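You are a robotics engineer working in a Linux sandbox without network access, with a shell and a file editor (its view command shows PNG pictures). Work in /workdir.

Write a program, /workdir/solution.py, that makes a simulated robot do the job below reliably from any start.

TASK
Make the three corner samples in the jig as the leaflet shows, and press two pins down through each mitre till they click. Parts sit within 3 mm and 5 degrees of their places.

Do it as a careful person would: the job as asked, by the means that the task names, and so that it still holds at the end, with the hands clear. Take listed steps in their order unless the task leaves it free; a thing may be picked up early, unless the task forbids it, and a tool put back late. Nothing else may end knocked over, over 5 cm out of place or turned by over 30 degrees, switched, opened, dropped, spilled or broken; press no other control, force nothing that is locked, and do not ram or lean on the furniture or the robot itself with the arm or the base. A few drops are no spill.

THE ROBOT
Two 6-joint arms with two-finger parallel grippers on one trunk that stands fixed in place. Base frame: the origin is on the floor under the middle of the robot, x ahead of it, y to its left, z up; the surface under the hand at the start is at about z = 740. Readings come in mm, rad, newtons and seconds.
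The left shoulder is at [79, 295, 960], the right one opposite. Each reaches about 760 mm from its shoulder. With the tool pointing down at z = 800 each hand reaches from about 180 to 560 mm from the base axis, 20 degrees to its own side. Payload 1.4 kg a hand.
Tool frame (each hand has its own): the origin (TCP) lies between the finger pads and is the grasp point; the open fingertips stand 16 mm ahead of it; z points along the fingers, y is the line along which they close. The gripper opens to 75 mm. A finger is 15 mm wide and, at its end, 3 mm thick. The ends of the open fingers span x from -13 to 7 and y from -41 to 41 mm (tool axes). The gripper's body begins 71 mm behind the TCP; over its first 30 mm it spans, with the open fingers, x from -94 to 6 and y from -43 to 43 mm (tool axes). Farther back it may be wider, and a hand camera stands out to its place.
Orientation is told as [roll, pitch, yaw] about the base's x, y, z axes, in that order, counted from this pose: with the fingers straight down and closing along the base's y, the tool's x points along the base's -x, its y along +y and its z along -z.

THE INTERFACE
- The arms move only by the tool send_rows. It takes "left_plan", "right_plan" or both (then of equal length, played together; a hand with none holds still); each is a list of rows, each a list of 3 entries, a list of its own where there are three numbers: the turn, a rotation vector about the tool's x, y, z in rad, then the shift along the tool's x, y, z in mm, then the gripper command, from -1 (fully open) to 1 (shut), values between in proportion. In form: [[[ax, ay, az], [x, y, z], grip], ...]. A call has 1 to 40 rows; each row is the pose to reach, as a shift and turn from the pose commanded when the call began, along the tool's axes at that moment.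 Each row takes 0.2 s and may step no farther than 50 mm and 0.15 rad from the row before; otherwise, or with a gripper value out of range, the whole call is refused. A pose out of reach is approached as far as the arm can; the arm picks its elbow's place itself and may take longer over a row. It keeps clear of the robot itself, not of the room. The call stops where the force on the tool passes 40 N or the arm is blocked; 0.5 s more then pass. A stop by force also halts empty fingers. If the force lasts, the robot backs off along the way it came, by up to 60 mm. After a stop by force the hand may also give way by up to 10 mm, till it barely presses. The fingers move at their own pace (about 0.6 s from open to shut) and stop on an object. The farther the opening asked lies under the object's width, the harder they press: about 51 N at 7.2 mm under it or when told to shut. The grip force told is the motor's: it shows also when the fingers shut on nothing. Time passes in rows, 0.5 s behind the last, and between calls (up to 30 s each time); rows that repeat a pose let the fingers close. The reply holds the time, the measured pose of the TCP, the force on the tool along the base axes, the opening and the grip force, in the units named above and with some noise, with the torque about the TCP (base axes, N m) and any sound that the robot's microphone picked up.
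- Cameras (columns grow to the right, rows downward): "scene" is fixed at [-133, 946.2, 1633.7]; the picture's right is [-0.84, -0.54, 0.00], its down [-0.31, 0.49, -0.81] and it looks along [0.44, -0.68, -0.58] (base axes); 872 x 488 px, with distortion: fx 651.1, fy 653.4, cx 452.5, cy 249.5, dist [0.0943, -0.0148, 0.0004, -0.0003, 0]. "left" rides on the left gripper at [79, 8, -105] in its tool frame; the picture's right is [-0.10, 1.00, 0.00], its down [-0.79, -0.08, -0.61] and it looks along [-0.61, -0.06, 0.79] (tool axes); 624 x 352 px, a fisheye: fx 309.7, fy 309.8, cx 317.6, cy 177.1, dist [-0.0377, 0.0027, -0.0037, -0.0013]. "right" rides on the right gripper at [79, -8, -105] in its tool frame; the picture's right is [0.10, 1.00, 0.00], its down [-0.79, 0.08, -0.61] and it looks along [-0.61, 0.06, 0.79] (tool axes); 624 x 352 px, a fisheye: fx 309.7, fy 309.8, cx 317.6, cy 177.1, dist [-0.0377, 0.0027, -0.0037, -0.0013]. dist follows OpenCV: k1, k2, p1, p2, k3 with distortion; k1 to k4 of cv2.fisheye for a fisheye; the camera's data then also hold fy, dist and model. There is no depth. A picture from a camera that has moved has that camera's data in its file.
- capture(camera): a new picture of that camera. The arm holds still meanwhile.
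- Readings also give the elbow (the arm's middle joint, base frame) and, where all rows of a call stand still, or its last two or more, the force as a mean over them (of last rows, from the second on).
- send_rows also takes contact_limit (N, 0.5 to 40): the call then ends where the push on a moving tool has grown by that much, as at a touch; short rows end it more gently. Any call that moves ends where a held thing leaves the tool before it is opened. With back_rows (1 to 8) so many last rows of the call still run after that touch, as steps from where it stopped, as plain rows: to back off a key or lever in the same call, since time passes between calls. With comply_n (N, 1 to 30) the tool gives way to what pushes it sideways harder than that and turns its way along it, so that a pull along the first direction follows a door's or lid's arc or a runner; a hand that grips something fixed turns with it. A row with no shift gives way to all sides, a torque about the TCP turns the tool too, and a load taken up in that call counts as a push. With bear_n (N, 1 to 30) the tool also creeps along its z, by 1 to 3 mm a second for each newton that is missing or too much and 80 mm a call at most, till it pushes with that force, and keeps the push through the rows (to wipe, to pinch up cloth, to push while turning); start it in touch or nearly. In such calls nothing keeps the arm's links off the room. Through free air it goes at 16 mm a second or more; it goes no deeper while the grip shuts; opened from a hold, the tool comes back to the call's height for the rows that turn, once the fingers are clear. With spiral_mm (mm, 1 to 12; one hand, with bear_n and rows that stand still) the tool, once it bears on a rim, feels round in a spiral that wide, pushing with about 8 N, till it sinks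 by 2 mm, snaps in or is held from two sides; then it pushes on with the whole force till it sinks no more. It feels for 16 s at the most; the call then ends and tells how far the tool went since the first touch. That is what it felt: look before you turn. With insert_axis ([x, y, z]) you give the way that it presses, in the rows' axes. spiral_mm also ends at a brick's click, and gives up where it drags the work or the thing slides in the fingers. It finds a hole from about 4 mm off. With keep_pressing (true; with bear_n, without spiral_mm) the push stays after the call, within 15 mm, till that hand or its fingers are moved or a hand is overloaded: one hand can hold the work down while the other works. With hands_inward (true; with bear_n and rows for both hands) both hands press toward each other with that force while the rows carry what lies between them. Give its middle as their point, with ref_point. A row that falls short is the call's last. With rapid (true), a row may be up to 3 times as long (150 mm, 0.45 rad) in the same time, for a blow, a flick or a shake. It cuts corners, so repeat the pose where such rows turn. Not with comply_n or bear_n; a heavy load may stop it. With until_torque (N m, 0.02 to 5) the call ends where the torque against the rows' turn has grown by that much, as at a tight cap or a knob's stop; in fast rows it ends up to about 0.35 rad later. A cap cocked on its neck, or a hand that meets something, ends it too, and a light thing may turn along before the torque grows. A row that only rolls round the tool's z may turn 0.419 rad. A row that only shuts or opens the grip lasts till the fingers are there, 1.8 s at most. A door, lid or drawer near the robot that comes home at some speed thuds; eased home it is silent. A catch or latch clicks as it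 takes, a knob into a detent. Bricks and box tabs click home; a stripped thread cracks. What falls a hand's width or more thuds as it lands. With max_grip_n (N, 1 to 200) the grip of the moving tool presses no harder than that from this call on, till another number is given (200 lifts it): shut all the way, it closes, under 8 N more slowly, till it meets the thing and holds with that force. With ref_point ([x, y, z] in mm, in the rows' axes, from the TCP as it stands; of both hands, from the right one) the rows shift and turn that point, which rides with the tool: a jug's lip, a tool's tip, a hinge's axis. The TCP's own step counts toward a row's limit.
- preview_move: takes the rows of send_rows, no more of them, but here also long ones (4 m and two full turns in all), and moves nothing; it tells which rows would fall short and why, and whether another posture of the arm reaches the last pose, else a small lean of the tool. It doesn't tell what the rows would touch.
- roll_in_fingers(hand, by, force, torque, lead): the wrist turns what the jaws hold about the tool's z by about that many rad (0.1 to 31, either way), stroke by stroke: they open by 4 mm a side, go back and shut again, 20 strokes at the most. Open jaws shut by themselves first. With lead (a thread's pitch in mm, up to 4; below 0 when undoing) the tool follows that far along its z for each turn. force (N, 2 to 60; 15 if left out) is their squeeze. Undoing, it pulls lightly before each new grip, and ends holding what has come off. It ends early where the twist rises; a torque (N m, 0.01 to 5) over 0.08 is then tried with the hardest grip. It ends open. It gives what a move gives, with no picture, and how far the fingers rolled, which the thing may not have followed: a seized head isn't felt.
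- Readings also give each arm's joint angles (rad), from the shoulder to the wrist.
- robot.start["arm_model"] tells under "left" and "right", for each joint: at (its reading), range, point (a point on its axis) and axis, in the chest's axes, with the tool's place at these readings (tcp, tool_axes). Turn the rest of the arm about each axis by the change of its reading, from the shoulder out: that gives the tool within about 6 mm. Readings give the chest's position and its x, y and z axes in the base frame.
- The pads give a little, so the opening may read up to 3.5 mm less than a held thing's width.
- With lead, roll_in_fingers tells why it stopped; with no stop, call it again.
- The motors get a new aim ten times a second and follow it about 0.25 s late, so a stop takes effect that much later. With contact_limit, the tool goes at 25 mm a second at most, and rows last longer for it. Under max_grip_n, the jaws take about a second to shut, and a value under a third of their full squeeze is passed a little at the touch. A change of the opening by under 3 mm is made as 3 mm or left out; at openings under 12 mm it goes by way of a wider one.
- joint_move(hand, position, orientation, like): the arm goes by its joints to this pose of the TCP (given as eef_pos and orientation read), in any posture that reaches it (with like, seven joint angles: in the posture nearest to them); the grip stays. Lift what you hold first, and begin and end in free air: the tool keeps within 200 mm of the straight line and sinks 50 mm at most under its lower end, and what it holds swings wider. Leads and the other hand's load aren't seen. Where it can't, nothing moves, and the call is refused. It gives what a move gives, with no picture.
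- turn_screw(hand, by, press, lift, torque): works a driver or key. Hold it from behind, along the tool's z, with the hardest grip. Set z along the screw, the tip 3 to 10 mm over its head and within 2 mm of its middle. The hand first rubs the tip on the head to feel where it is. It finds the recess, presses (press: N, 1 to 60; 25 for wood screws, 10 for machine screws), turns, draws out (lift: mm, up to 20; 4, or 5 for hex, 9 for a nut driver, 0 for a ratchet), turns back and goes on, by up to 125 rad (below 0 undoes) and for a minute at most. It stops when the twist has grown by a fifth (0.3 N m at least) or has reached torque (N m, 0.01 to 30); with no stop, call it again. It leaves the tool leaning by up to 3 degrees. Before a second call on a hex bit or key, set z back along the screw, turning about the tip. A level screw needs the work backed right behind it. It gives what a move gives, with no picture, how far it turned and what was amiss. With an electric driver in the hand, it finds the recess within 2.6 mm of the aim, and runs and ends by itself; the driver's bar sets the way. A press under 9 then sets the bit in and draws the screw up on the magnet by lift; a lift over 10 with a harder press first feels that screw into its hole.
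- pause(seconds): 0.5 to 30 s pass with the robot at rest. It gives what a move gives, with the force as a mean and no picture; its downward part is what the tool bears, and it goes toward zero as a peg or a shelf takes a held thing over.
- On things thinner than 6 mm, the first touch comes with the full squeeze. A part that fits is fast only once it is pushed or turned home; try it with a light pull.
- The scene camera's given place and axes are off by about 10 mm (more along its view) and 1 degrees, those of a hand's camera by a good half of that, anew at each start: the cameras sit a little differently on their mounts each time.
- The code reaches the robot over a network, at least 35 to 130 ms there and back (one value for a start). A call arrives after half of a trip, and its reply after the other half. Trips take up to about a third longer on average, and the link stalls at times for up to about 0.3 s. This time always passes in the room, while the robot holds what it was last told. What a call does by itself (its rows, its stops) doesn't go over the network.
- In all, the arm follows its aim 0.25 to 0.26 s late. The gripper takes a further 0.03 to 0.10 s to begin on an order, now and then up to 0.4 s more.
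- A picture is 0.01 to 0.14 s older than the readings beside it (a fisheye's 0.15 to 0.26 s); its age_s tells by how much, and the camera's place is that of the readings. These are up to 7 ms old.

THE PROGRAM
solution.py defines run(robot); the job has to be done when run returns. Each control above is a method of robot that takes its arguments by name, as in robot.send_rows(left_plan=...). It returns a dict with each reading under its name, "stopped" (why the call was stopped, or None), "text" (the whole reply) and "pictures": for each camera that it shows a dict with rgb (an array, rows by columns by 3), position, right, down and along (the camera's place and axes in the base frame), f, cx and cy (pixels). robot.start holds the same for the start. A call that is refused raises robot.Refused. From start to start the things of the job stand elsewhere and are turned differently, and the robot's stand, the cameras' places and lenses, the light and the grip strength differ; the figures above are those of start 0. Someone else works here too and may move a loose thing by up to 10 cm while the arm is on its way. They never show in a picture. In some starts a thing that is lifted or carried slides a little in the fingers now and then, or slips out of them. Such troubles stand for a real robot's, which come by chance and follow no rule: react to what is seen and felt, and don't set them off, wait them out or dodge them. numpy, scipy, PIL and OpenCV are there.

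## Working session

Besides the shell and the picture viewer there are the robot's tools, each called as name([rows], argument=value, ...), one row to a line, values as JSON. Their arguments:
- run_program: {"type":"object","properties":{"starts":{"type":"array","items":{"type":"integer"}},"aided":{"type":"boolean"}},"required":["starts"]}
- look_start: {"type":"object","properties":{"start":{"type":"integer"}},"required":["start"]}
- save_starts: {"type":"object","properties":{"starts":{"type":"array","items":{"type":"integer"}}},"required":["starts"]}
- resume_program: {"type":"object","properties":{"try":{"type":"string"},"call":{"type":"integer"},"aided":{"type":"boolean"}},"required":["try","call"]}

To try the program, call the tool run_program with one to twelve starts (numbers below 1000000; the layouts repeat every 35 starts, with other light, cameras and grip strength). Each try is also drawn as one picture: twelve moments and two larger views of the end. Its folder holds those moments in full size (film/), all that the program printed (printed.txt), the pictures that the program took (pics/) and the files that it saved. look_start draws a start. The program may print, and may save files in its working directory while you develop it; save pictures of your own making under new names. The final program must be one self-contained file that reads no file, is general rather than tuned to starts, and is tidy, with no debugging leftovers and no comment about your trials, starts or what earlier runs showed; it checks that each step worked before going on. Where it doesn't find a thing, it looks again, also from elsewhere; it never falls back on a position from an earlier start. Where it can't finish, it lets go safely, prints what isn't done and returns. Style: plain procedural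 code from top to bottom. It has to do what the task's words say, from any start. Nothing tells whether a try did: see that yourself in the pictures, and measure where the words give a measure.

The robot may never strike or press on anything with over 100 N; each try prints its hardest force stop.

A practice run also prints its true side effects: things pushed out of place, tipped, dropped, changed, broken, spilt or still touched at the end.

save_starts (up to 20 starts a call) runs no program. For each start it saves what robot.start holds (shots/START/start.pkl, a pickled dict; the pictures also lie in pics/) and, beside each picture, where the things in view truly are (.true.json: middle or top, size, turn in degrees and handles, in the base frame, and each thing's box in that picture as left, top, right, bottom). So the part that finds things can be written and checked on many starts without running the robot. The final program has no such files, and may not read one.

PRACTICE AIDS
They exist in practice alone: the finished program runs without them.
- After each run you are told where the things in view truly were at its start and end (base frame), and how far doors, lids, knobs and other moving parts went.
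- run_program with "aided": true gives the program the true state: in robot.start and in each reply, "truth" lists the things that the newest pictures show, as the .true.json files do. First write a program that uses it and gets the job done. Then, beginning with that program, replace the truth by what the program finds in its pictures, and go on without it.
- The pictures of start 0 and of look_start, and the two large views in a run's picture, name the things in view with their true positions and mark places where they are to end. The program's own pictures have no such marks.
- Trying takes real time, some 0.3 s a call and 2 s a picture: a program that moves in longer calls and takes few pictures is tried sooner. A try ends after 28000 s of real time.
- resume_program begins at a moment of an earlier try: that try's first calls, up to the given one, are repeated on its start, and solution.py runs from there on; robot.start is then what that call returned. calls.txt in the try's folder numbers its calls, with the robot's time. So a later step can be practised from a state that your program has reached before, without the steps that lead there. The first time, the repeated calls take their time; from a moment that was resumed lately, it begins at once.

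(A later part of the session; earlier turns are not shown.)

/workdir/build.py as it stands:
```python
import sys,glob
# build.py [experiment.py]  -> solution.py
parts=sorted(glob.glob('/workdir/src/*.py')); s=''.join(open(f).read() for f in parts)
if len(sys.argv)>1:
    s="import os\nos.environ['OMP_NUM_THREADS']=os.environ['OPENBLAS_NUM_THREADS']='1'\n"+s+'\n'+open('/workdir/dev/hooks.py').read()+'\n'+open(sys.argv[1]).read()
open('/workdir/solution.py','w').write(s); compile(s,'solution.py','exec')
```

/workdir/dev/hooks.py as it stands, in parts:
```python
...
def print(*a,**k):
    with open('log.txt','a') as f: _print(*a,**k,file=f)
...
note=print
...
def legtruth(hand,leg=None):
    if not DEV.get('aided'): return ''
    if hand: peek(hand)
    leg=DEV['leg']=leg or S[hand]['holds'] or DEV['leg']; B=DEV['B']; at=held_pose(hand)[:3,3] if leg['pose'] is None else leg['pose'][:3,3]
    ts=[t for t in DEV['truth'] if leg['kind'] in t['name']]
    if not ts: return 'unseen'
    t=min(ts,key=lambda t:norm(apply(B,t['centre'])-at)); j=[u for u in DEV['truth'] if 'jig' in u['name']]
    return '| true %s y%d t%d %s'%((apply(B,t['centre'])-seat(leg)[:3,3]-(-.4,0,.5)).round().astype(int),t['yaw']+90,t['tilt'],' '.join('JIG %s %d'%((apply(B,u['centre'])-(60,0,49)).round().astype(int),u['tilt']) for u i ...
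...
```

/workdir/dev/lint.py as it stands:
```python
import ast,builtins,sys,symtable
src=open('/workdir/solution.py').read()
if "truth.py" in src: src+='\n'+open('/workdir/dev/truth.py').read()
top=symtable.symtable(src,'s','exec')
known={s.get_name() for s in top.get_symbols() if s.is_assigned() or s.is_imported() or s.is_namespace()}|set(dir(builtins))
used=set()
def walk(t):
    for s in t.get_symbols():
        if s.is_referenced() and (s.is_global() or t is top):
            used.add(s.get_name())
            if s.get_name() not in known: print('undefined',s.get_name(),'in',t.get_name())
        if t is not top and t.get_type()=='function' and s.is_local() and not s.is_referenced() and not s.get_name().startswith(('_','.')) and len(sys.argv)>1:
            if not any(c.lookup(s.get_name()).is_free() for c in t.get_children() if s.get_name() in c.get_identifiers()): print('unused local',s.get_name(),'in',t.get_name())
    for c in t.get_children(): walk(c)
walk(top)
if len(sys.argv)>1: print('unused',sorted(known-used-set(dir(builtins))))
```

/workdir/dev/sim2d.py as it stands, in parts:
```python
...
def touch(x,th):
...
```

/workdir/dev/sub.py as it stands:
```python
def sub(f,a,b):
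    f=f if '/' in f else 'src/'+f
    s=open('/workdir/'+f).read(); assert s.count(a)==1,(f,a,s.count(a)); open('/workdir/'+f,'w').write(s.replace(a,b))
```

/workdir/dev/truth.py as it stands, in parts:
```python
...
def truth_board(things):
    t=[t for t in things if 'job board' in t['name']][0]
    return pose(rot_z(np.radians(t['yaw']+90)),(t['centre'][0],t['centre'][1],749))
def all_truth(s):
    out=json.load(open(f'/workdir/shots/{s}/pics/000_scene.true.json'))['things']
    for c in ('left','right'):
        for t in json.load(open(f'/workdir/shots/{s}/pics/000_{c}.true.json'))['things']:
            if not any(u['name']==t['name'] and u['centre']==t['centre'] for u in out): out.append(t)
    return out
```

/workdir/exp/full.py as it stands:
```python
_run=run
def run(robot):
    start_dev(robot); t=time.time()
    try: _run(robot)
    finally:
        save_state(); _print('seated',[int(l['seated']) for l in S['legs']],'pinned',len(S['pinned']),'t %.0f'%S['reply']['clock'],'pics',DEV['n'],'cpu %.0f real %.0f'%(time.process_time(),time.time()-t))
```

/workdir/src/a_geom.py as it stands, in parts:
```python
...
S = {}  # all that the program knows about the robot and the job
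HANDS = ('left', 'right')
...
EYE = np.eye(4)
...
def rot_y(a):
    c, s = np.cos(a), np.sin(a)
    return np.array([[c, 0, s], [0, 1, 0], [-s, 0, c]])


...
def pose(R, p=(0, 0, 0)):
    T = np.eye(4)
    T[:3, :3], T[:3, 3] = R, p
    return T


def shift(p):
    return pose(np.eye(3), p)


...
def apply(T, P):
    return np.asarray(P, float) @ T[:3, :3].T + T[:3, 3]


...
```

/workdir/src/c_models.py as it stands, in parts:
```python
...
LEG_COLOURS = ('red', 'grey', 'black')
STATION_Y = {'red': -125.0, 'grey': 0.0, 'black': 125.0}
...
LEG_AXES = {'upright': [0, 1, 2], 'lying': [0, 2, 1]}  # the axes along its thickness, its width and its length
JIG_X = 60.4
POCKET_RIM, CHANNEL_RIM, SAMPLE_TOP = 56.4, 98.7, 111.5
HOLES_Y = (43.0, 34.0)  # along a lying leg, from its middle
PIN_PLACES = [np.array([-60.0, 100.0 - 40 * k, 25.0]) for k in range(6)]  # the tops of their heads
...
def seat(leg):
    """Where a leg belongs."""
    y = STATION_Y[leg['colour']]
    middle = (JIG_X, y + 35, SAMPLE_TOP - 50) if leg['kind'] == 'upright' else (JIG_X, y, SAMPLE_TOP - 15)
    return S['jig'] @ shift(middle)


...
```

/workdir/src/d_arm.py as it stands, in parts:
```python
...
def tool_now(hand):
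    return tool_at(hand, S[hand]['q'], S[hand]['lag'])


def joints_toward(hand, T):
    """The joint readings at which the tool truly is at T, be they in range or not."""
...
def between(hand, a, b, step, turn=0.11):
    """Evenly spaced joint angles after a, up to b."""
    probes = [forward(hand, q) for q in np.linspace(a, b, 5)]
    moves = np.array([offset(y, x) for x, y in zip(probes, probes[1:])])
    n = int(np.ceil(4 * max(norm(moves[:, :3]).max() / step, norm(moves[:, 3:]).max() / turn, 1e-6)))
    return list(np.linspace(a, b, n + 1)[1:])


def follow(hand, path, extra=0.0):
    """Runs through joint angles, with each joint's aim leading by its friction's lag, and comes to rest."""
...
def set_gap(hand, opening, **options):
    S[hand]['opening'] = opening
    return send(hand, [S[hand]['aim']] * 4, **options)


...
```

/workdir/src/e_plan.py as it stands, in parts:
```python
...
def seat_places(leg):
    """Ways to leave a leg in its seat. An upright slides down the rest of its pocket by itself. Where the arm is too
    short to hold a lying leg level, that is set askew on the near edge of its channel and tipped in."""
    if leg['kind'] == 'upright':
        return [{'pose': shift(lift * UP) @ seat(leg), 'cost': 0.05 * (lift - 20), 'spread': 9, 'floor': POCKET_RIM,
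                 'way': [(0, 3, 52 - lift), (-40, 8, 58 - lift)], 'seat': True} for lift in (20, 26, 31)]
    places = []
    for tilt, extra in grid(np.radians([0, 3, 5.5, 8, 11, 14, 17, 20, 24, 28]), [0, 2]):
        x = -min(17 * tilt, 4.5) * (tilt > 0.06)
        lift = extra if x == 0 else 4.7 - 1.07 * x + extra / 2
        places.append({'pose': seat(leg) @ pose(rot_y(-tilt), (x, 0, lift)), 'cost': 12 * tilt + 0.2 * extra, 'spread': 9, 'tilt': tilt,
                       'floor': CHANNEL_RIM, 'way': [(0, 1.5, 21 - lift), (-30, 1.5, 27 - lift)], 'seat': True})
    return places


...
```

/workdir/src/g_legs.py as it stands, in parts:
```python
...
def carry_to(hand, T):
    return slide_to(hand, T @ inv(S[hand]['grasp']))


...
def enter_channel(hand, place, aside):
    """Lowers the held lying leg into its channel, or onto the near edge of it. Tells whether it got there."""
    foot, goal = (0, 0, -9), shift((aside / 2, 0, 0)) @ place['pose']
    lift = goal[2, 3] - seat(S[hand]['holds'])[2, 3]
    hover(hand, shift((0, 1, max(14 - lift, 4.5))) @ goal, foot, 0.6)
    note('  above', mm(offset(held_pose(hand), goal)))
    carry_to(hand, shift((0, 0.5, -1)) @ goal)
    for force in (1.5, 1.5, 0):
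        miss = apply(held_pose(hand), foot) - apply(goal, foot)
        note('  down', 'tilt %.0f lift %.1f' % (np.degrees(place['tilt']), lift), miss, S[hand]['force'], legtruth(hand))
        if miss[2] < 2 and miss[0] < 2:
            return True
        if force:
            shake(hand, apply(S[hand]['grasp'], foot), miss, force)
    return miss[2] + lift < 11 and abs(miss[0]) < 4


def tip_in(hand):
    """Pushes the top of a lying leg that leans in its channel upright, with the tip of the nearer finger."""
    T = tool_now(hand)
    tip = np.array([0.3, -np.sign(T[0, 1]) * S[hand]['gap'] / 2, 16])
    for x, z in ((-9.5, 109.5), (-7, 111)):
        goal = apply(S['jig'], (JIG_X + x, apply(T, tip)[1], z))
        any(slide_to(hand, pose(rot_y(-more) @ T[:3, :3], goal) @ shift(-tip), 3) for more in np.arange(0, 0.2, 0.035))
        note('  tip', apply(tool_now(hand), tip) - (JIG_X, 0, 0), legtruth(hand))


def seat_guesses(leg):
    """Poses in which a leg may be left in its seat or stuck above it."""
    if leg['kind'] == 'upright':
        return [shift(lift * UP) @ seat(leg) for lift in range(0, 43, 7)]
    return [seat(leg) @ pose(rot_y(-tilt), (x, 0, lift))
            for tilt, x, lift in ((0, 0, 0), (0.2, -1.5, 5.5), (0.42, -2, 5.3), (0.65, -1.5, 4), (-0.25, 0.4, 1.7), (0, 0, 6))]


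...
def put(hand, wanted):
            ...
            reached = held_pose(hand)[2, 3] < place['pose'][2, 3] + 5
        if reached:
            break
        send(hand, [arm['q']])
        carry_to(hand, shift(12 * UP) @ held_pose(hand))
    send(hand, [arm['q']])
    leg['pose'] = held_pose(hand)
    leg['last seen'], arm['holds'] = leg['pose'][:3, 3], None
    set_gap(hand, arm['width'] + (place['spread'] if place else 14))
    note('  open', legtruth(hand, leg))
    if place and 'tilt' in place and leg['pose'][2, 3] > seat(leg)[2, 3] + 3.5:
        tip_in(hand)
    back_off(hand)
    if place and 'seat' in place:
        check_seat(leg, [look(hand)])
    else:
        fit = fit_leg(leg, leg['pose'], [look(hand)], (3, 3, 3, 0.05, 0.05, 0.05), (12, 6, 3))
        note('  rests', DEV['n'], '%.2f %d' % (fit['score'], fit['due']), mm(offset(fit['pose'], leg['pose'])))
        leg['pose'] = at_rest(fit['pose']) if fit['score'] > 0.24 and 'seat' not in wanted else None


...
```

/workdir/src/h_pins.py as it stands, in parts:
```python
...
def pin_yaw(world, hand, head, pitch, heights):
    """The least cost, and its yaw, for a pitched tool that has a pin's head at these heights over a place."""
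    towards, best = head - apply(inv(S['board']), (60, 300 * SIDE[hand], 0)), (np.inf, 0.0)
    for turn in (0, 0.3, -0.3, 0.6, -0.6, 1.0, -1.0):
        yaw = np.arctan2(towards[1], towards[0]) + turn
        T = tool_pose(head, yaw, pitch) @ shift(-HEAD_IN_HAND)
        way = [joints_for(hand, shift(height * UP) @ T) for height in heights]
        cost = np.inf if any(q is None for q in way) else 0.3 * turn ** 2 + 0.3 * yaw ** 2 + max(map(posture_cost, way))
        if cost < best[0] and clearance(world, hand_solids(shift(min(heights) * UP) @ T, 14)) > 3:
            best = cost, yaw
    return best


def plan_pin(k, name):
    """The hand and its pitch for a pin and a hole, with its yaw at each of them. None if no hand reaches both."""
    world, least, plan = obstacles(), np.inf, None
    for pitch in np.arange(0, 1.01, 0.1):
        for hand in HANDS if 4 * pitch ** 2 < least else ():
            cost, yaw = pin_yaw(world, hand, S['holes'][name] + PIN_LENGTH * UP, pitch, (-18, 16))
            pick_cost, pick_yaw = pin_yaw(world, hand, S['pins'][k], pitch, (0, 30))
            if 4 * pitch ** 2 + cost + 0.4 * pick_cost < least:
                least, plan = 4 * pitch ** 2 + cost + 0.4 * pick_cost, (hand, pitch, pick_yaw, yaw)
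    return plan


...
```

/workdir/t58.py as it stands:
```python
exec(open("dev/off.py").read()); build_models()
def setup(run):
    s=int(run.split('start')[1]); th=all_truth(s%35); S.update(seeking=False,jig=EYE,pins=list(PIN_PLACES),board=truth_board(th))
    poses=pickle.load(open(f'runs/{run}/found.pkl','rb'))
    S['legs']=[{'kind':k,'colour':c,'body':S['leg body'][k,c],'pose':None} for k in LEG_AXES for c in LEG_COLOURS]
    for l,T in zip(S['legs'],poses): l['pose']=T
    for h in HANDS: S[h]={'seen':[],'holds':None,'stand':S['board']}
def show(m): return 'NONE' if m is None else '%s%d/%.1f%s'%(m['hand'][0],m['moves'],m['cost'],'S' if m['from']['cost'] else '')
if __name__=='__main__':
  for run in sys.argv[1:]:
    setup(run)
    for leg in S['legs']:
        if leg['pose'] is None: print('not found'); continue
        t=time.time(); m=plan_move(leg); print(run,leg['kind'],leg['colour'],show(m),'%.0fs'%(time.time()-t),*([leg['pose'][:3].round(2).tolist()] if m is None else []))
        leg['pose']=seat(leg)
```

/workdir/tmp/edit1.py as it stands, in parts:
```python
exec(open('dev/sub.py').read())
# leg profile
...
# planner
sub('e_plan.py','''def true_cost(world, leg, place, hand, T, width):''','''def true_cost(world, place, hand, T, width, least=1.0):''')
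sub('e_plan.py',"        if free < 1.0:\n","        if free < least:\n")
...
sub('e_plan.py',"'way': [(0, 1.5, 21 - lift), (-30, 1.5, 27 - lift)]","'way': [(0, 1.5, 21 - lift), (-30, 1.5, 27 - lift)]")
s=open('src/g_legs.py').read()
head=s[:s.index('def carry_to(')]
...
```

```bash
cd /workdir; tail -n 22 runs/026_start140/log.txt | cut -c1-170; echo ======; grep -n "^lying\|^upright\|^pin" runs/026_start152/log.txt | cut -c1-170
```

```text
  rests 63 0.74 94 [-0.6  1.9 -1.5 19.3 -6.2  0.5]
lying black t 455 left n1 c4.6 w18 skew0.0 from [-120.   60.   36.] [ 0.  0. -1.] to [ 57. 126. 124.] [ 0.1 -0.  -1. ] seat1.2
  leg 64 0.81 104 [-0.5 -1.7 -0.1  1.6  0.4  0.4]
  leg 65 0.78 104 [-0.   0.2  0.  -1.3  0.9 -0.1]
  gap 17.2 [ -0.1   0.1  -0.7   7.2  -5.4 -11.6]
  grasp 66 0.72 69 [ 0.7  0.   0.5 -1.5 -3.1 -9.3]
  slid? 0.56 0.57
  grasp 67 0.56 66 [ 0.1  0.  -0.2  0.1  2.3  1.9]
  grasp 68 0.56 57 [-0.1 -0.   0.1  0.1 -1.   1.6]
  above [-0.2  1.1  7.3  6.   6.1 -8.9]
  down tilt 6 lift 6.4 [ 0.6   0.81 -0.98] [ 2.2 -0.5  0.9] | true [-1  1  6] y0 t6 
  open | true [-2  2  6] y0 t14 
  tip [-10.01 125.   109.93] | true [0 1 6] y0 t5 
  tip [ -8.13 124.82 111.34] | true [0 0 0] y0 t2 
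  sits 70 [0.63 0.11 0.21 0.18 0.28 0.21] [1 0 0 0 0 0] [  0.6   0.   -0.2   2.8 -21.   -0.1] | true [0 0 0] y0 t0 
pin ('red', 0) None t 507
pin ('grey', 0) None t 507
pin ('black', 0) None t 507
pin ('red', 1) None t 507
pin ('grey', 1) None t 507
pin ('black', 1) None t 507
Not done: the red sample's outer pin is not home; the grey sample's outer pin is not home; the black sample's outer pin is not home; the red sample's inner pin is not hom
======
2:upright red t 63 right n1 c5.5 w30 skew0.0 from [-156.  138.   69.] [ 0.64 -0.01 -0.77] to [ 56. -90. 111.] [ 0.64  0.   -0.77] seat0.6
14:upright grey t 118 left n2 c10.5 w30 skew0.0 from [-17. 118.  56.] [ 0.31 -0.15 -0.94] to [-117.  125.   56.] [-0.17 -0.3  -0.94] rest
23:upright grey t 152 right n1 c6.6 w30 skew0.0 from [-124.  113.   67.] [ 0.38  0.67 -0.64] to [ 50.  35. 110.] [ 0.77  0.   -0.64] seat0.6
38:upright black t 208 left n1 c5.5 w30 skew0.0 from [-43. 269.  69.] [ 0.18  0.62 -0.77] to [ 56. 160. 111.] [ 0.64  0.   -0.77] seat0.6
50:lying red t 252 right n1 c7.9 w18 skew0.0 from [ -26. -204.   36.] [-0.02  0.17 -0.98] to [  50. -137.  126.] [ 0.29  0.17 -0.94] seat3.6
65:lying red t 295 right n1 c9.5 w18 skew0.0 from [  49. -102.  117.] [ 0.42  0.64 -0.64] to [  50. -102.  124.] [ 0.22  0.64 -0.73] seat3.6
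78:lying red t 327 right n1 c9.5 w18 skew0.0 from [  48. -100.  116.] [ 0.52  0.5  -0.69] to [  49. -100.  125.] [ 0.3   0.5  -0.81] seat4.2
92:lying red t 361 right n1 c9.6 w18 skew0.0 from [  47. -101.  116.] [ 0.54  0.51 -0.67] to [  49. -100.  125.] [ 0.3   0.5  -0.81] seat4.2
106:lying red t 398 right n1 c9.6 w18 skew0.0 from [  47. -100.  116.] [ 0.54  0.51 -0.67] to [  49. -100.  125.] [ 0.3   0.5  -0.81] seat4.2
120:lying red t 435 right n1 c9.5 w18 skew0.0 from [  48. -100.  116.] [ 0.51  0.5  -0.7 ] to [  49. -100.  125.] [ 0.3   0.5  -0.81] seat4.2
134:lying red t 467 right n1 c9.6 w18 skew0.0 from [  47. -100.  116.] [ 0.54  0.51 -0.67] to [  49. -100.  125.] [ 0.3   0.5  -0.81] seat4.2
148:lying red t 498 right n1 c9.6 w18 skew0.0 from [  47. -100.  116.] [ 0.53  0.51 -0.68] to [  49. -100.  125.] [ 0.3   0.5  -0.81] seat4.2
162:lying grey t 531 right n1 c9.5 w18 skew0.0 from [-162.    6.   34.] [ 0.64 -0.02 -0.77] to [ 49. -27. 124.] [ 0.26  0.64 -0.72] seat4.2
175:lying grey t 570 left n1 c10.7 w18 skew0.0 from [ 48.  36. 116.] [ 0.46 -0.64 -0.61] to [ 49.  37. 124.] [ 0.26 -0.64 -0.72] seat4.2
189:lying grey t 629 left n1 c11.0 w18 skew0.0 from [ 48.  36. 116.] [ 0.46 -0.64 -0.61] to [ 49.  37. 124.] [ 0.26 -0.64 -0.72] seat4.2
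203:lying grey t 688 left n1 c10.9 w18 skew0.0 from [ 47.  36. 116.] [ 0.48 -0.64 -0.6 ] to [ 49.  37. 124.] [ 0.26 -0.64 -0.72] seat4.2
224:lying grey t 758 left n1 c10.8 w18 skew0.0 from [ 48.  36. 116.] [ 0.46 -0.64 -0.61] to [ 48.  37. 123.] [ 0.31 -0.64 -0.7 ] seat5.0
241:lying grey t 826 left n1 c10.8 w18 skew0.0 from [ 47.  36. 116.] [ 0.49 -0.63 -0.6 ] to [ 48.  37. 123.] [ 0.31 -0.64 -0.7 ] seat5.0
256:lying grey t 892 right n1 c11.0 w18 skew0.0 from [ 48.  23. 116.] [ 0.45  0.64 -0.62] to [ 48.  23. 123.] [ 0.31  0.64 -0.7 ] seat5.0
269:lying grey t 927 left n1 c10.7 w18 skew0.0 from [ 48.  36. 116.] [ 0.47 -0.63 -0.62] to [ 48.  37. 123.] [ 0.31 -0.64 -0.7 ] seat5.0
283:lying black t 990 right n2 c19.2 w18 skew6.0 from [ 117. -269.   35.] [ 0.42  0.28 -0.86] to [-112.   28.   36.] [ 0.05  0.17 -0.98] rest
294:lying black t 1067 left n2 c14.6 w30 skew0.0 from [-99.  -6.  20.] [-0.17 -0.62 -0.77] to [-120.  251.   52.] [-0.   -0.77 -0.64] rest
303:lying black t 1102 left n1 c8.2 w18 skew0.0 from [-139.  238.   66.] [ 0.87  0.01 -0.5 ] to [ 52. 141. 124.] [ 0.21 -0.5  -0.84] seat2.9
318:lying grey t 1151 left n1 c10.9 w18 skew0.0 from [ 47.  36. 116.] [ 0.49 -0.63 -0.6 ] to [ 48.  37. 123.] [ 0.31 -0.64 -0.7 ] seat5.0
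337:lying grey t 1215 left n1 c10.8 w18 skew0.0 from [ 48.  36. 116.] [ 0.46 -0.64 -0.62] to [ 48.  37. 123.] [ 0.31 -0.64 -0.7 ] seat5.0
352:lying grey t 1282 right n1 c11.0 w18 skew0.0 from [ 48.  23. 116.] [ 0.45  0.65 -0.62] to [ 48.  23. 123.] [ 0.31  0.64 -0.7 ] seat5.0
365:lying grey t 1322 right n1 c11.2 w18 skew0.0 from [ 49.  23. 115.] [ 0.44  0.65 -0.62] to [ 48.  23. 123.] [ 0.31  0.64 -0.7 ] seat5.0
379:lying grey t 1358 right n1 c11.0 w18 skew0.0 from [ 48.  22. 116.] [ 0.46  0.65 -0.61] to [ 48.  23. 123.] [ 0.31  0.64 -0.7 ] seat5.0
395:lying grey t 1398 left n1 c10.9 w18 skew0.0 from [ 48.  37. 116.] [ 0.46 -0.64 -0.62] to [ 48.  37. 123.] [ 0.31 -0.64 -0.7 ] seat5.0
410:lying grey t 1463 right n1 c11.0 w18 skew0.0 from [ 48.  23. 116.] [ 0.45  0.65 -0.62] to [ 48.  23. 123.] [ 0.31  0.64 -0.7 ] seat5.0
424:lying grey t 1495 left n1 c10.9 w18 skew0.0 from [ 48.  37. 115.] [ 0.47 -0.63 -0.62] to [ 48.  37. 123.] [ 0.31 -0.64 -0.7 ] seat5.0
439:pin ('red', 0) None t 1556
440:pin ('black', 0) None t 1556
441:pin ('red', 1) None t 1556
442:pin ('black', 1) None t 1556
```

```bash
cd /workdir; grep "^lying\|^upright\|down\|open\|tip\|sits\|foot" runs/026_start140/log.txt | cut -c1-150; echo =====; sed -n '50,77p;148,200p;303,317p' runs/026_start152/log.txt | grep -v "  leg \|grasp\|gap\|slid"| cut -c1-150
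```

```text
upright red t 134 left n1 c5.5 w18 skew0.0 from [148. 269.  77.] [ 0.49 -0.59 -0.64] to [ 60. -80. 120.] [ 0.   -0.77 -0.64] seat0.6
  foot [-0.34 -1.11 41.18] [ 0.1 -0.9  0.2] | true [ 0  0 41] y-1 t1 
  foot [-1.81 -2.41 35.09] [-3.  -0.8 -0.5] | true [ 0  0 35] y-1 t1 
  open | true [0 0 0] y0 t0 
  sits 25 [0.43 0.15 0.14 0.13 0.12 0.12 0.1 ] [1 0 0 0 0 0 0] [ 0.1 -0.1  0.  -1.9  3.9  2.4] | true [0 0 0] y0 t0 
upright grey t 199 left n1 c3.8 w18 skew0.0 from [-104.  132.   60.] [ 0.45 -0.22 -0.87] to [60. 42. 91.] [ 0.   -0.5  -0.87] seat0.0
  foot [-0.37  4.84 32.3 ] [ 2.  -0.3 -0.6] | true [-1  3 34] y0 t3 
  open | true [0 0 0] y0 t0 
  sits 32 [0.5  0.26 0.25 0.24 0.22 0.2  0.19] [1 0 0 0 0 0 0] [ 0.  -0.4 -0.2  1.  -8.1 -0.7] | true [0 0 0] y0 t0 
upright black t 246 left n1 c3.5 w18 skew0.0 from [-150.  334.   61.] [ 0.09 -0.15 -0.98] to [ 60. 164.  92.] [ 0.   -0.17 -0.98] seat0.0
  foot [-0.53  0.4  36.83] [0.3 0.9 0.1] | true [-1  1 36] y0 t1 
  open | true [0 0 0] y0 t0 
  sits 39 [0.56 0.28 0.19 0.19 0.19 0.19 0.14] [1 0 0 0 0 0 0] [ 0.2  0.1  0.2  1.6 -5.5 -2.2] | true [0 0 0] y0 t0 
lying red t 290 right n1 c5.5 w18 skew0.0 from [-115. -166.   36.] [-0.17  0.02 -0.98] to [  57. -147.  124.] [ 0.09  0.17 -0.98] seat1.2
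  down tilt 6 lift 6.4 [0.18 1.37 0.52] [1.5 0.8 1.5] | true [-1  1  6] y0 t6 
  open | true [0 0 0] y0 t0 
  tip [  -9.43 -141.43  110.12] | true [0 0 0] y0 t0 
  tip [  -8.06 -141.08  111.59] | true [0 0 0] y0 t2 
  sits 46 [0.51 0.13 0.04 0.07 0.13 0.31] [1 0 0 0 0 0] [ 0.4  0.1 -0.3  3.  23.2 -0.8] | true [0 0 0] y0 t0 
lying grey t 338 right n2 c8.3 w18 skew0.0 from [  74. -406.   28.] [ 0.16  0.06 -0.98] to [-121. -119.   28.] [ 0.13 -0.11 -0.98] rest
  open | true [-182 -119  -82] y51 t0 
lying grey t 372 left n1 c5.2 w18 skew0.0 from [-139. -105.   36.] [ 0.26 -0.22 -0.94] to [ 57.  23. 123.] [ 0.09 -0.34 -0.94] seat1.2
  down tilt 6 lift 6.4 [ 0.46  0.33 -0.15] [ 0.7 -0.1  0.7] | true [-1  0  7] y0 t6 
  open | true [0 0 0] y0 t0 
  sits 58 [0.65 0.16 0.2  0.26 0.29 0.29] [1 0 0 0 0 0] [  0.5  -0.2  -0.1  -3.9 -14.2  -7.6] | true [0 0 0] y0 t0 
lying black t 418 right n2 c7.8 w18 skew0.0 from [ -23. -243.   28.] [ 0.34  0.06 -0.94] to [-121.   57.   27.] [ 0.11  0.32 -0.94] rest
  open | true [-181  -66  -82] y161 t0 
lying black t 455 left n1 c4.6 w18 skew0.0 from [-120.   60.   36.] [ 0.  0. -1.] to [ 57. 126. 124.] [ 0.1 -0.  -1. ] seat1.2
  down tilt 6 lift 6.4 [ 0.6   0.81 -0.98] [ 2.2 -0.5  0.9] | true [-1  1  6] y0 t6 
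  open | true [-2  2  6] y0 t14 
  tip [-10.01 125.   109.93] | true [0 1 6] y0 t5 
  tip [ -8.13 124.82 111.34] | true [0 0 0] y0 t2 
  sits 70 [0.63 0.11 0.21 0.18 0.28 0.21] [1 0 0 0 0 0] [  0.6   0.   -0.2   2.8 -21.   -0.1] | true [0 0 0] y0 t0 
=====
lying red t 252 right n1 c7.9 w18 skew0.0 from [ -26. -204.   36.] [-0.02  0.17 -0.98] to [  50. -137.  126.] [ 0.29  0.17 -0.94] seat3.6
  above [ 0.1  0.7  3.1 -1.7 -6.2  3.2]
  down tilt 17 lift 9.5 [ 1.63  0.76 -0.37] [-2.6 -0.8  0.2] | true [-3  2  9] y0 t18 
  open | true [-2  0  4] y0 t33 
  tip [ -11.26 -132.35  109.99] | true [-1  0  7] y0 t17 
  tip [ -11.42 -133.24  103.48] | true [-1  0  6] y0 t23 
  sits 47 [0.05 0.09 0.2  0.4  0.12 0.11] [1 0 0 0 0 0] [-0.2 -0.2 -1.3 -1.7  2.3 -0.9] | true [-2  0  5] y0 t33 
lying red t 295 right n1 c9.5 w18 skew0.0 from [  49. -102.  117.] [ 0.42  0.64 -0.64] to [  50. -102.  124.] [ 0.22  0.64 -0.73] seat3.6
  above [-0.3  1.5  4.2 -4.4  4.3 -3.5]
  down tilt 17 lift 9.5 [ 1.55  0.77 -0.9 ] [3.3 0.5 1.2] | true [-4  0  9] y0 t17 
  open | true [-1  0  4] y0 t37 
  tip [-12.2  -90.38 109.58] | true [1 0 7] y-3 t27 
  tip [ -8.47 -91.59 111.96] | true [2 0 8] y-5 t19 
  sits 54 [0.06 0.03 0.2  0.39 0.02 0.06] [1 0 0 0 0 0] [-0.   0.  -0.5 -3.2  2.4  6.4] | true [-1  0  4] y0 t37 
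lying red t 498 right n1 c9.6 w18 skew0.0 from [  47. -100.  116.] [ 0.53  0.51 -0.68] to [  49. -100.  125.] [ 0.3   0.5  -0.81] seat4.2
  above [ 0.3  0.7  4.7 -8.9 -2.2 -2.8]
  down tilt 20 lift 9.5 [-0.2   2.3   0.76] [2.7 1.4 1.3] | true [-5  1 11] y0 t20 
  open | true [-2  1  8] y3 t6 
  tip [-10.16 -88.69 110.11] | true [0 0 0] y0 t0 
  tip [ -9.43 -88.24 110.94] | true [0 0 0] y0 t1 
  sits 96 [0.35 0.1  0.11 0.04 0.19 0.08] [1 0 0 0 0 0] [ 0.4  0.  -0.2  0.3 -0.5 -4.4] | true [0 0 0] y0 t0 
lying grey t 531 right n1 c9.5 w18 skew0.0 from [-162.    6.   34.] [ 0.64 -0.02 -0.77] to [ 49. -27. 124.] [ 0.26  0.64 -0.72] seat4.2
  above [-1.1  1.4  1.4 -8.2 -1.7 -3.9]
  down tilt 20 lift 9.5 [-0.16  1.25  1.74] [-2.8 -1.3  0. ] | true [-5  3 11] y0 t21 
  open | true [-2  0  4] y0 t39 
  tip [-11.31 -12.95 109.57] | true [0 0 7] y1 t21 
  tip [ -9.36 -12.4  111.07] | true [2 0 8] y2 t19 
  sits 103 [0.15 0.08 0.17 0.5  0.1  0.09] [1 0 0 0 0 0] [-0.4  0.3 -1.  12.1 -7.  -5. ] | true [-2  0  4] y0 t37 
lying grey t 570 left n1 c10.7 w18 skew0.0 from [ 48.  36. 116.] [ 0.46 -0.64 -0.61] to [ 49.  37. 124.] [ 0.26 -0.64 -0.72] seat4.2
  above [ 2.1  2.   1.5 -7.8 -2.8 -0.5]
  down tilt 20 lift 9.5 [ 1.02  3.83 -2.87] [ 2.6 -1.5 -0.3] | true [-3  2  9] y0 t20 
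  open | true [-2  0  4] y0 t36 
  tip [-11.64  27.44 110.03] | true [0 0 7] y-3 t26 
  tip [ -9.59  28.83 104.09] | true [0 1 7] y-3 t27 
  sits 110 [0.37 0.13 0.29 0.61 0.1  0.08] [0 0 0 0 0 0] [ -0.9  -0.   -2.4  -3.  -19.4   2.3] | true [-2  0  4] y0 t37 
lying grey t 629 left n1 c11.0 w18 skew0.0 from [ 48.  36. 116.] [ 0.46 -0.64 -0.61] to [ 49.  37. 124.] [ 0.26 -0.64 -0.72] seat4.2
  above [ 0.3  1.6  2.5 -1.5 -3.1 -4. ]
  down tilt 20 lift 9.5 [ 1.82  3.4  -3.12] [-1.9  0.6 -1. ] | true [-3  1  8] y0 t20 
  open | true [-1  0  4] y1 t39 
  tip [ -9.02  24.96 108.8 ] | true [1 0 8] y-4 t22 
lying black t 1102 left n1 c8.2 w18 skew0.0 from [-139.  238.   66.] [ 0.87  0.01 -0.5 ] to [ 52. 141. 124.] [ 0.21 -0.5  -0.84] seat2.9
  above [  0.4   1.6   1.1 -13.   -6.8   1.8]
  down tilt 14 lift 9.1 [0.15 2.31 0.37] [ 0.2  0.6 -0.5] | true [-5  2 10] y2 t16 
  open | true [-2  2  6] y0 t13 
  tip [-12.26 136.17 109.87] | true [-2  2  6] y0 t11 
  tip [ -9.27 136.35 111.93] | true [-1 -1  0] y0 t0 
  sits 175 [0.57 0.06 0.2  0.04 0.28 0.28] [1 0 0 0 0 1] [-0.1  0.2  0.6 -2.2 -3.9  4.3] | true [-1 -1  0] y0 t0 
```

```bash
cd /workdir; cat dev/sim2d.py; cat t51.py
```

```text
import numpy as np
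LEG=[np.array([(9,15),(-8.1,15),(-8.9,14.2),(-8.9,-5),(-6.4,-8.8),(9,-8.8)],float),np.array([(1.5,-8.8),(-6.4,-8.8),(-2,-14.8),(1.5,-14.8)],float)]
LV=np.array([(9,15),(-8.1,15),(-8.9,14.2),(-8.9,-5),(-6.4,-8.8),(9,-8.8),(-2,-14.8),(1.5,-14.8)],float)
COM=np.array([0.05,1.8])
W=[np.array([(-9.43,70),(-9.43,96.4),(-11.53,98.7),(-17.4,98.7),(-17.4,70)],float),np.array([(9.43,70),(17.4,70),(17.4,98.7),(11.53,98.7),(9.43,96.4)],float),
   np.array([(1.95,70),(17,70),(17,87.5),(1.95,87.5)],float),np.array([(-17,60),(17,60),(17,81.5),(-17,81.5)],float)]
WV=np.array([(-9.43,96.4),(-11.53,98.7),(-17.4,98.7),(9.43,96.4),(11.53,98.7),(17.4,98.7),(1.95,87.5)])
cx=lambda P:P[...,0]+1j*P[...,1]
def planes(P):
    p=cx(P); e=np.roll(p,-1)-p; n=-1j*e/abs(e)
    if ((p.mean()-p)*n.conj()).real.max()>0: n=-n
    return n,(p*n.conj()).real
def inside(pl,p):
    n,d=pl; s=(p[...,None]*n.conj()).real-d; k=s.argmax(-1); return -np.take_along_axis(s,k[...,None],-1)[...,0],n[k]
LP=[planes(P-COM) for P in LEG]; WP=[planes(P) for P in W]; lv=cx(LV-COM); wv=cx(WV)
FING=np.array([(0,0),(2.8,0),(7.6,27),(0.3,27)],float); FP={s:planes(FING*[s,1]) for s in (1,-1)}
def sim(x,z,th,mu,hand,T=0.6,muf=1.0,dt=1.5e-4):
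    """hand(t)->(centre complex of fingertips, tilt, gap); th>0: top toward -x"""
    r=np.exp(1j*th); c=x+1j*z+r*cx(COM); v=0*c; w=0*th; I=(18**2+27**2)/12; g=9810; k=g/0.02; b=500.
    for i in range(int(T/dt)):
        r=np.exp(1j*th); F=-1j*g+0*c; M=0*th
        def add(p,d,n,m,vo=0):
            nonlocal F,M
            if d.max()<=0: return
            a=p-c[:,None]; u=v[:,None]+1j*w[:,None]*a-vo; un=(u*n.conj()).real; ut=(u*(1j*n).conj()).real
            N=np.where(d>0,np.maximum(k*d-b*un*np.minimum(d/0.01,1),0),0); f=n*N-1j*n*np.clip(ut*1200,-m*N,m*N)
            F=F+f.sum(1); M=M+(a.conj()*f).imag.sum(1)
        p=c[:,None]+r[:,None]*lv
        for pl in WP: d,n=inside(pl,p); add(p,d,n,mu[:,None])
        for pl in LP: d,n=inside(pl,(wv-c[:,None])/r[:,None]); add(wv+0*c[:,None],d,-n*r[:,None],mu[:,None])
        h,t,gap=hand(i*dt); h2,t2,gap2=hand(i*dt+1e-3); rt=np.exp(1j*t)[:,None]
        for s in (1,-1):
            o=h[:,None]+s*rt*gap[:,None]/2; vo=(h2[:,None]+s*rt*gap2[:,None]/2-o)/1e-3
            d,n=inside(FP[s],(p-o)/rt); add(p,d,n*rt,muf,vo)
            q=o+rt*np.array([0,2.8*s]); d,n=inside(LP[0],(q-c[:,None])/r[:,None]); add(q,d,-n*r[:,None],muf,vo)
        v=v+F*dt; w=w+M/I*dt; c=c+v*dt; th=th+w*dt
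        out=c.imag<85; v[out]=0; w[out]=0
    c=c-np.exp(1j*th)*cx(COM); return c.real,c.imag,th
def touch(x,th):
    z=np.full(len(x),125.); r=np.exp(1j*th)
    for step in (2,0.5,0.1,0.02):
        for _ in range(20):
            c=x+1j*(z-step)+r*cx(COM); p=c[:,None]+r[:,None]*lv
            d=np.max([inside(pl,p)[0].max(1) for pl in WP]+[inside(pl,(wv-c[:,None])/r[:,None])[0].max(1) for pl in LP],0)
            z=np.where(d<0,z-step,z)
    return z
import sys; sys.path.insert(0,'dev'); from sim2d import *; import time
X=np.arange(-8,0.1,1.); TH=np.radians([12,17,21,25]); MU=[0.4,0.6,0.9]
ST=[(9,-8,110),(9,-8,106),(9,-6.5,112),(6,-8,108),(14,-8,108),(9,-9.5,108)]
G=np.stack(np.meshgrid(range(len(ST)),MU,TH,X,indexing='ij'),-1).reshape(-1,4); st,mu,th,x=G.T; z=touch(x,th)
op,xn,zn=np.array(ST)[st.astype(int)].T; r=np.exp(1j*th)
h0=x+1j*z+r*5j; h1=xn+1j*zn+r*(17.92+op)/2
def hand(t): return h0+(h1-h0)*np.clip((t-0.35)/0.4,0,1)+1j*r*np.maximum(t-0.95,0)*100, th, 17.92+np.minimum(t*100,op)
t=time.time(); a,b,c=sim(x,z,th.copy(),mu,hand,1.3); print(time.time()-t)
R=np.array(['  .' if u<97.3 and abs(v)<4 else '%3d'%v for u,v in zip(b,np.degrees(c))]).reshape(len(ST),len(MU),len(TH),len(X))
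for s,A in zip(ST,R):
    print(s); print(' '*2,' | '.join([' '.join('%3d'%v for v in X)]*3))
    for k,t in enumerate(TH): print('%2d'%round(np.degrees(t)),' | '.join(' '.join(A[m,k]) for m in range(len(MU))))
S_=np.c_[a,b,np.degrees(c)]; 
for lo in range(-30,45,5):
    m=(S_[:,2]>=lo)&(S_[:,2]<lo+5)&(b>97.3)
    if m.sum(): print(lo,m.sum(),np.median(S_[m],0).round(1),S_[m].std(0).round(1))
```

```bash
cd /workdir; cat > t60.py <<'EOF'
import os; os.environ['OMP_NUM_THREADS']='1'
import sys; sys.path.insert(0,'dev'); from sim2d import *; import time
ST=eval(sys.argv[1]); TH=[6,11,14,17,20,24]; MU=[0.3,0.5,0.7]; N=8
rng=np.random.default_rng(0); E=rng.normal(size=(N,5))
G=np.stack(np.meshgrid(range(len(ST)),MU,np.radians(TH),range(N),indexing='ij'),-1).reshape(-1,4); st,mu,th,e=G.T; st=st.astype(int); e=E[e.astype(int)]
xr,op=np.array([s[:2] for s in ST])[st].T; P=np.array([[complex(*p) for p in s[2:]] for s in ST])[st]
x=-np.minimum(17*th,xr)+0.8*e[:,0]; z=touch(x,th); r=np.exp(1j*th); gap=17.92+op
h0=x+1j*z+r*(3.5+1.2*e[:,1])*1j; H=np.c_[h0,P+(r*gap/2+0.9*e[:,2]+0.9j*e[:,3])[:,None]]; K=P.shape[1]
def hand(t):
    u=np.clip((t-0.3)/0.35,0,K-1e-6); k=int(u)
    return H[:,k]+(H[:,k+1]-H[:,k])*(u-k)+1j*r*np.maximum(t-0.45-0.35*K,0)*100, th, 17.92+np.minimum(t*100,op)
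t=time.time(); a,b,c=sim(x,z,th.copy(),mu,hand,0.85+0.35*K,muf=float(sys.argv[2]))
ok=((b<97.3)&(abs(c)<0.07)).reshape(len(ST),len(MU),len(TH),N).sum(-1)
for s,o in zip(ST,ok): print(s,' | '.join(''.join(map(str,m)) for m in o),o.sum())
bad=~((b<97.3)&(abs(c)<0.07)); print(np.histogram(np.degrees(c[bad]),np.arange(-50,60,10))[0],'%.0fs'%(time.time()-t))
EOF
(python t60.py "[(4.5,9,(-9.5,107),(-7,108.5)),(4.5,9,(-12,113),(-7,118)),(4.5,9,(-11,114),(-3,119)),(4.5,9,(-13,111),(-6,115)),(4.5,9,(-14,113),(-8,120))]" 1.0 &
python t60.py "[(4.5,9,(-12,113),(0,119)),(4.5,9,(-12,110),(-3,116)),(2,9,(-12,113),(-5,118)),(4.5,4,(-12,112),(-5,118)),(2,4,(-12,112),(-5,118))]" 1.0; wait)
```

```text
(4.5, 9, (-12, 113), (0, 119)) 888100 | 888886 | 888888 119
(4.5, 9, (-12, 110), (-3, 116)) 888100 | 888876 | 888888 118
(2, 9, (-12, 113), (-5, 118)) 877772 | 877777 | 888788 128
(4.5, 4, (-12, 112), (-5, 118)) 888850 | 888888 | 888888 133
(2, 4, (-12, 112), (-5, 118)) 888888 | 888888 | 888888 144
[ 0  0  2  3  0  0 11  0 62  0] 36s
(4.5, 9, (-9.5, 107), (-7, 108.5)) 877100 | 877730 | 887778 100
(4.5, 9, (-12, 113), (-7, 118)) 822000 | 822226 | 885266 69
(4.5, 9, (-11, 114), (-3, 119)) 888100 | 888888 | 888888 121
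(4.5, 9, (-13, 111), (-6, 115)) 888100 | 888887 | 888888 120
(4.5, 9, (-14, 113), (-8, 120)) 800000 | 800002 | 885063 48
[  0   0   0   1   0   7 119   2 133   0] 37s
```

```bash
cd /workdir; sed -i 's/TH=\[6,11,14,17,20,24\]; MU=\[0.3,0.5,0.7\]; N=8/TH=[6,11,15,19,22,26]; MU=[0.2,0.35,0.6]; N=9/; s/0.9\*e\[:,2\]+0.9j\*e\[:,3\]/1.3*e[:,2]+1.3j*e[:,3]/; s/0.8\*e\[:,0\]/1.0*e[:,0]/' t60.py
A="[(2,4,(-12,112),(-5,118)),(2,3,(-12,112),(-5,118)),(3,4,(-12,112),(-5,118)),(1,4,(-12,112),(-5,118)),(2,5.5,(-12,112),(-5,118))]"
B="[(2,4,(-10,111),(-5,118)),(2,4,(-10,109),(-4,117)),(2,4,(-9,112),(-3,119)),(2,4,(-11,111),(-6,115)),(2,4,(-8,112),(0,118))]"
(python t60.py "$A" 1.0 > tmp/a1 & python t60.py "$B" 1.0 > tmp/b1; wait; python t60.py "$A" 0.5 >tmp/a2 & python t60.py "$B" 0.5 >tmp/b2; wait); cat tmp/a1 tmp/b1 tmp/a2 tmp/b2
```

```text
(2, 4, (-12, 112), (-5, 118)) 888998 | 988999 | 988999 154
(2, 3, (-12, 112), (-5, 118)) 888998 | 988999 | 988999 154
(3, 4, (-12, 112), (-5, 118)) 888865 | 988996 | 988999 144
(1, 4, (-12, 112), (-5, 118)) 988998 | 988999 | 988999 155
(2, 5.5, (-12, 112), (-5, 118)) 888787 | 988995 | 988999 146
[ 0  0  0  0  0  0 34  0 23  0] 47s
(2, 4, (-10, 111), (-5, 118)) 888885 | 988888 | 988889 144
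(2, 4, (-10, 109), (-4, 117)) 999995 | 999999 | 999999 158
(2, 4, (-9, 112), (-3, 119)) 999995 | 999999 | 999999 158
(2, 4, (-11, 111), (-6, 115)) 888886 | 988888 | 988998 146
(2, 4, (-8, 112), (0, 118)) 999983 | 888886 | 888888 141
[ 0  2  8  0  0  0 28  0 25  0] 45s
(2, 4, (-12, 112), (-5, 118)) 888890 | 988896 | 988898 139
(2, 3, (-12, 112), (-5, 118)) 888892 | 988899 | 988888 143
(3, 4, (-12, 112), (-5, 118)) 887850 | 988991 | 988888 129
(1, 4, (-12, 112), (-5, 118)) 988895 | 988899 | 988887 146
(2, 5.5, (-12, 112), (-5, 118)) 888640 | 988890 | 998898 127
[ 0  0  0  0  0  1 47  0 78  0] 43s
(2, 4, (-10, 111), (-5, 118)) 888880 | 988886 | 988889 137
(2, 4, (-10, 109), (-4, 117)) 999990 | 999995 | 999997 147
(2, 4, (-9, 112), (-3, 119)) 999990 | 999996 | 999999 150
(2, 4, (-11, 111), (-6, 115)) 888880 | 988886 | 988996 136
(2, 4, (-8, 112), (0, 118)) 999980 | 888883 | 888878 134
[ 0  0 12  0  1  0 24  1 68  0] 43s
```

```bash
cd /workdir; python - <<'EOF'
exec(open('dev/sub.py').read())
sub('h_pins.py',"pitch, (-18, 16))","pitch, (-14, 16))")
sub('e_plan.py',"x = -min(17 * tilt, 4.5) * (tilt > 0.06)","x = -min(17 * tilt, 1.7) * (tilt > 0.06)")
s=open('src/g_legs.py').read(); a=s.index('def tip_in'); b=s.index('def seat_guesses')
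s=s[:a]+'''def tip_in(hand):
    """Barely frees a lying leg that leans in its channel, and strokes its top upright with the nearer finger's tip."""
    arm = S[hand]
    set_gap(hand, arm['width'] + 3.7)
    note('  free', arm['gap'], legtruth(hand))
    T, elbow = tool_now(hand), min(arm['q'][2], 0.9)
    tip = np.array([0.3 - 6.2 * np.sign(T[2, 0]), -np.sign(T[0, 1]) * arm['gap'] / 2, 16])
    for x, z in ((-10, 110), (-3.5, 118)):
        goal = apply(S['jig'], (JIG_X + x, apply(T, tip)[1], z))
        tools = [pose(rot_y(-more) @ T[:3, :3], goal) @ shift(-tip) for more in np.arange(0, 0.2, 0.015)]
        tool = next((tool for tool in tools if joints_toward(hand, tool)[2] > elbow), tools[-1])
        follow(hand, between(hand, arm['q'], joints_toward(hand, tool), 2.5))
        note('  tip', apply(T, tip) - (JIG_X, 0, 0), apply(tool_now(hand), tip) - (JIG_X, 0, 0), legtruth(hand))


'''+s[b:]
open('src/g_legs.py','w').write(s)
sub('g_legs.py','''    set_gap(hand, arm['width'] + (place['spread'] if place else 14))
    note('  open', legtruth(hand, leg))
    if place and 'tilt' in place and leg['pose'][2, 3] > seat(leg)[2, 3] + 3.5:
        tip_in(hand)
''','''    if place and 'tilt' in place and leg['pose'][2, 3] > seat(leg)[2, 3] + 3.5:
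        note('  lean', legtruth(hand, leg))
        tip_in(hand)
    set_gap(hand, arm['width'] + (place['spread'] if place else 14))
    note('  open', legtruth(hand, leg))
''')
sub('g_legs.py',"carry_to(hand, shift((0, 0.5, -1)) @ goal)","carry_to(hand, shift((0, 0.5, -1.5)) @ goal)")
EOF
cat > t61.py <<'EOF'
exec(open("t58.py").read().split("if __name__")[0])
for s in map(int,sys.argv[1:]):
    th=all_truth(s); S.update(seeking=False,jig=EYE,pins=list(PIN_PLACES),board=truth_board(th))
    S['legs']=[{'kind':k,'colour':c,'body':S['leg body'][k,c]} for k in LEG_AXES for c in LEG_COLOURS]
    for l in S['legs']: l['pose']=seat(l)
    for h in HANDS: S[h]={'seen':[],'holds':None,'stand':S['board']}
    S['holes']={(c,k):np.array([JIG_X,STATION_Y[c]+y,SAMPLE_TOP]) for k,y in enumerate(HOLES_Y) for c in LEG_COLOURS}
    fl=sorted(S['holes'],key=lambda n:-S['holes'][n][1]); t=time.time()
    print(s,S['board'][:2,3],[p and '%s %.1f %.1f %.1f'%(p[0][0],*p[1:]) for p in [plan_pin(fl.index(n),n) for n in S['holes']]],'%.0fs'%(time.time()-t))
EOF
python t61.py 0 12 14 3 31 15 28 2; python build.py exp/full.py && python dev/lint.py
```

```text
0 [480.  68.] ['r 0.5 0.4 0.5', 'l 0.5 -0.2 -1.0', 'l 0.3 -0.1 0.5', 'r 0.5 0.3 0.5', 'l 0.4 -0.3 -0.4', 'l 0.3 -0.1 -0.2'] 1s
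12 [580. -32.] ['r 0.8 0.4 0.9', 'l 0.9 -0.3 -0.8', 'l 0.8 -0.2 -0.9', 'r 0.7 0.4 0.3', 'l 0.8 -0.4 -0.5', 'l 0.7 -0.2 -0.3'] 1s
14 [580.  68.] ['r 0.8 0.3 0.8', 'l 0.8 -0.4 -0.9', 'l 0.9 -0.3 0.9', 'r 0.8 0.2 0.4', 'l 0.7 -0.2 -0.3', 'l 0.6 -0.4 -0.1'] 1s
3 [ 530. -132.] ['r 0.4 0.3 0.5', 'r 0.6 0.1 0.7', 'l 0.7 -0.4 -1.1', 'r 0.4 0.2 0.1', 'r 0.5 0.3 0.4', 'l 0.6 -0.4 -0.5'] 1s
31 [530. -82.] ['r 0.5 0.1 0.6', 'r 0.6 0.2 0.8', 'l 0.6 -0.3 -1.0', 'r 0.5 0.3 0.2', 'r 0.6 0.1 0.4', 'l 0.6 -0.4 -0.4'] 1s
15 [380. -32.] ['r 0.1 0.1 0.5', 'r 0.3 0.5 0.4', 'l 0.2 -0.4 0.6', 'r 0.1 0.6 0.1', 'r 0.3 0.5 0.4', 'l 0.1 -0.5 -0.1'] 0s
28 [380.  18.] ['r 0.2 0.5 0.6', 'l 0.2 -0.5 0.4', 'l 0.2 -0.3 0.3', 'r 0.2 0.4 0.2', 'l 0.2 -0.6 -0.3', 'l 0.1 -0.1 -0.0'] 0s
2 [430. -82.] ['r 0.2 0.2 0.3', 'r 0.3 0.4 0.5', 'l 0.3 -0.4 -1.1', 'r 0.2 0.1 0.3', 'r 0.3 0.3 0.2', 'l 0.3 -0.5 -0.2'] 0s
```

```bash
cd /workdir; python - <<'EOF'
exec(open('dev/sub.py').read())
sub('h_pins.py',"@ T, 14)) > 3:","@ T, 12)) > 0.5:")
EOF
python t61.py 0 12 14 3 31 15 28 2; python build.py exp/full.py && python dev/lint.py
```

```text
0 [480.  68.] ['r 0.5 0.4 0.5', 'l 0.4 -0.2 -0.4', 'l 0.3 -0.1 -0.1', 'r 0.5 0.3 0.5', 'l 0.4 -0.3 -0.4', 'l 0.3 -0.1 -0.2'] 1s
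12 [580. -32.] ['r 0.7 0.1 0.3', 'l 0.8 -0.3 -0.5', 'l 0.7 -0.2 -0.3', 'r 0.7 0.4 0.3', 'l 0.8 -0.4 -0.5', 'l 0.7 -0.2 -0.3'] 1s
14 [580.  68.] ['r 0.8 0.3 0.5', 'l 0.7 -0.1 -0.3', 'l 0.6 -0.3 -0.1', 'r 0.8 0.2 0.4', 'l 0.7 -0.2 -0.3', 'l 0.6 -0.4 -0.1'] 1s
3 [ 530. -132.] ['r 0.4 0.3 0.2', 'r 0.6 0.1 0.4', 'l 0.6 -0.4 -0.5', 'r 0.4 0.2 0.1', 'r 0.5 0.3 0.4', 'l 0.6 -0.4 -0.5'] 1s
31 [530. -82.] ['r 0.5 0.1 0.3', 'r 0.6 0.2 0.5', 'l 0.6 -0.3 -0.4', 'r 0.5 0.3 0.2', 'r 0.6 0.1 0.4', 'l 0.6 -0.4 -0.4'] 1s
15 [380. -32.] ['r 0.1 0.4 0.2', 'l 0.3 -0.6 -0.3', 'l 0.1 -0.1 -0.1', 'r 0.1 0.6 0.1', 'r 0.3 0.5 0.4', 'l 0.1 -0.5 -0.1'] 0s
28 [380.  18.] ['r 0.2 0.5 0.3', 'l 0.2 -0.5 -0.3', 'l 0.1 -0.0 -0.3', 'r 0.2 0.4 0.2', 'l 0.2 -0.6 -0.3', 'l 0.1 -0.1 -0.0'] 0s
2 [430. -82.] ['r 0.2 0.2 0.3', 'r 0.3 0.4 0.2', 'l 0.3 -0.4 -0.2', 'r 0.2 0.1 0.3', 'r 0.3 0.3 0.2', 'l 0.3 -0.5 -0.2'] 0s
```

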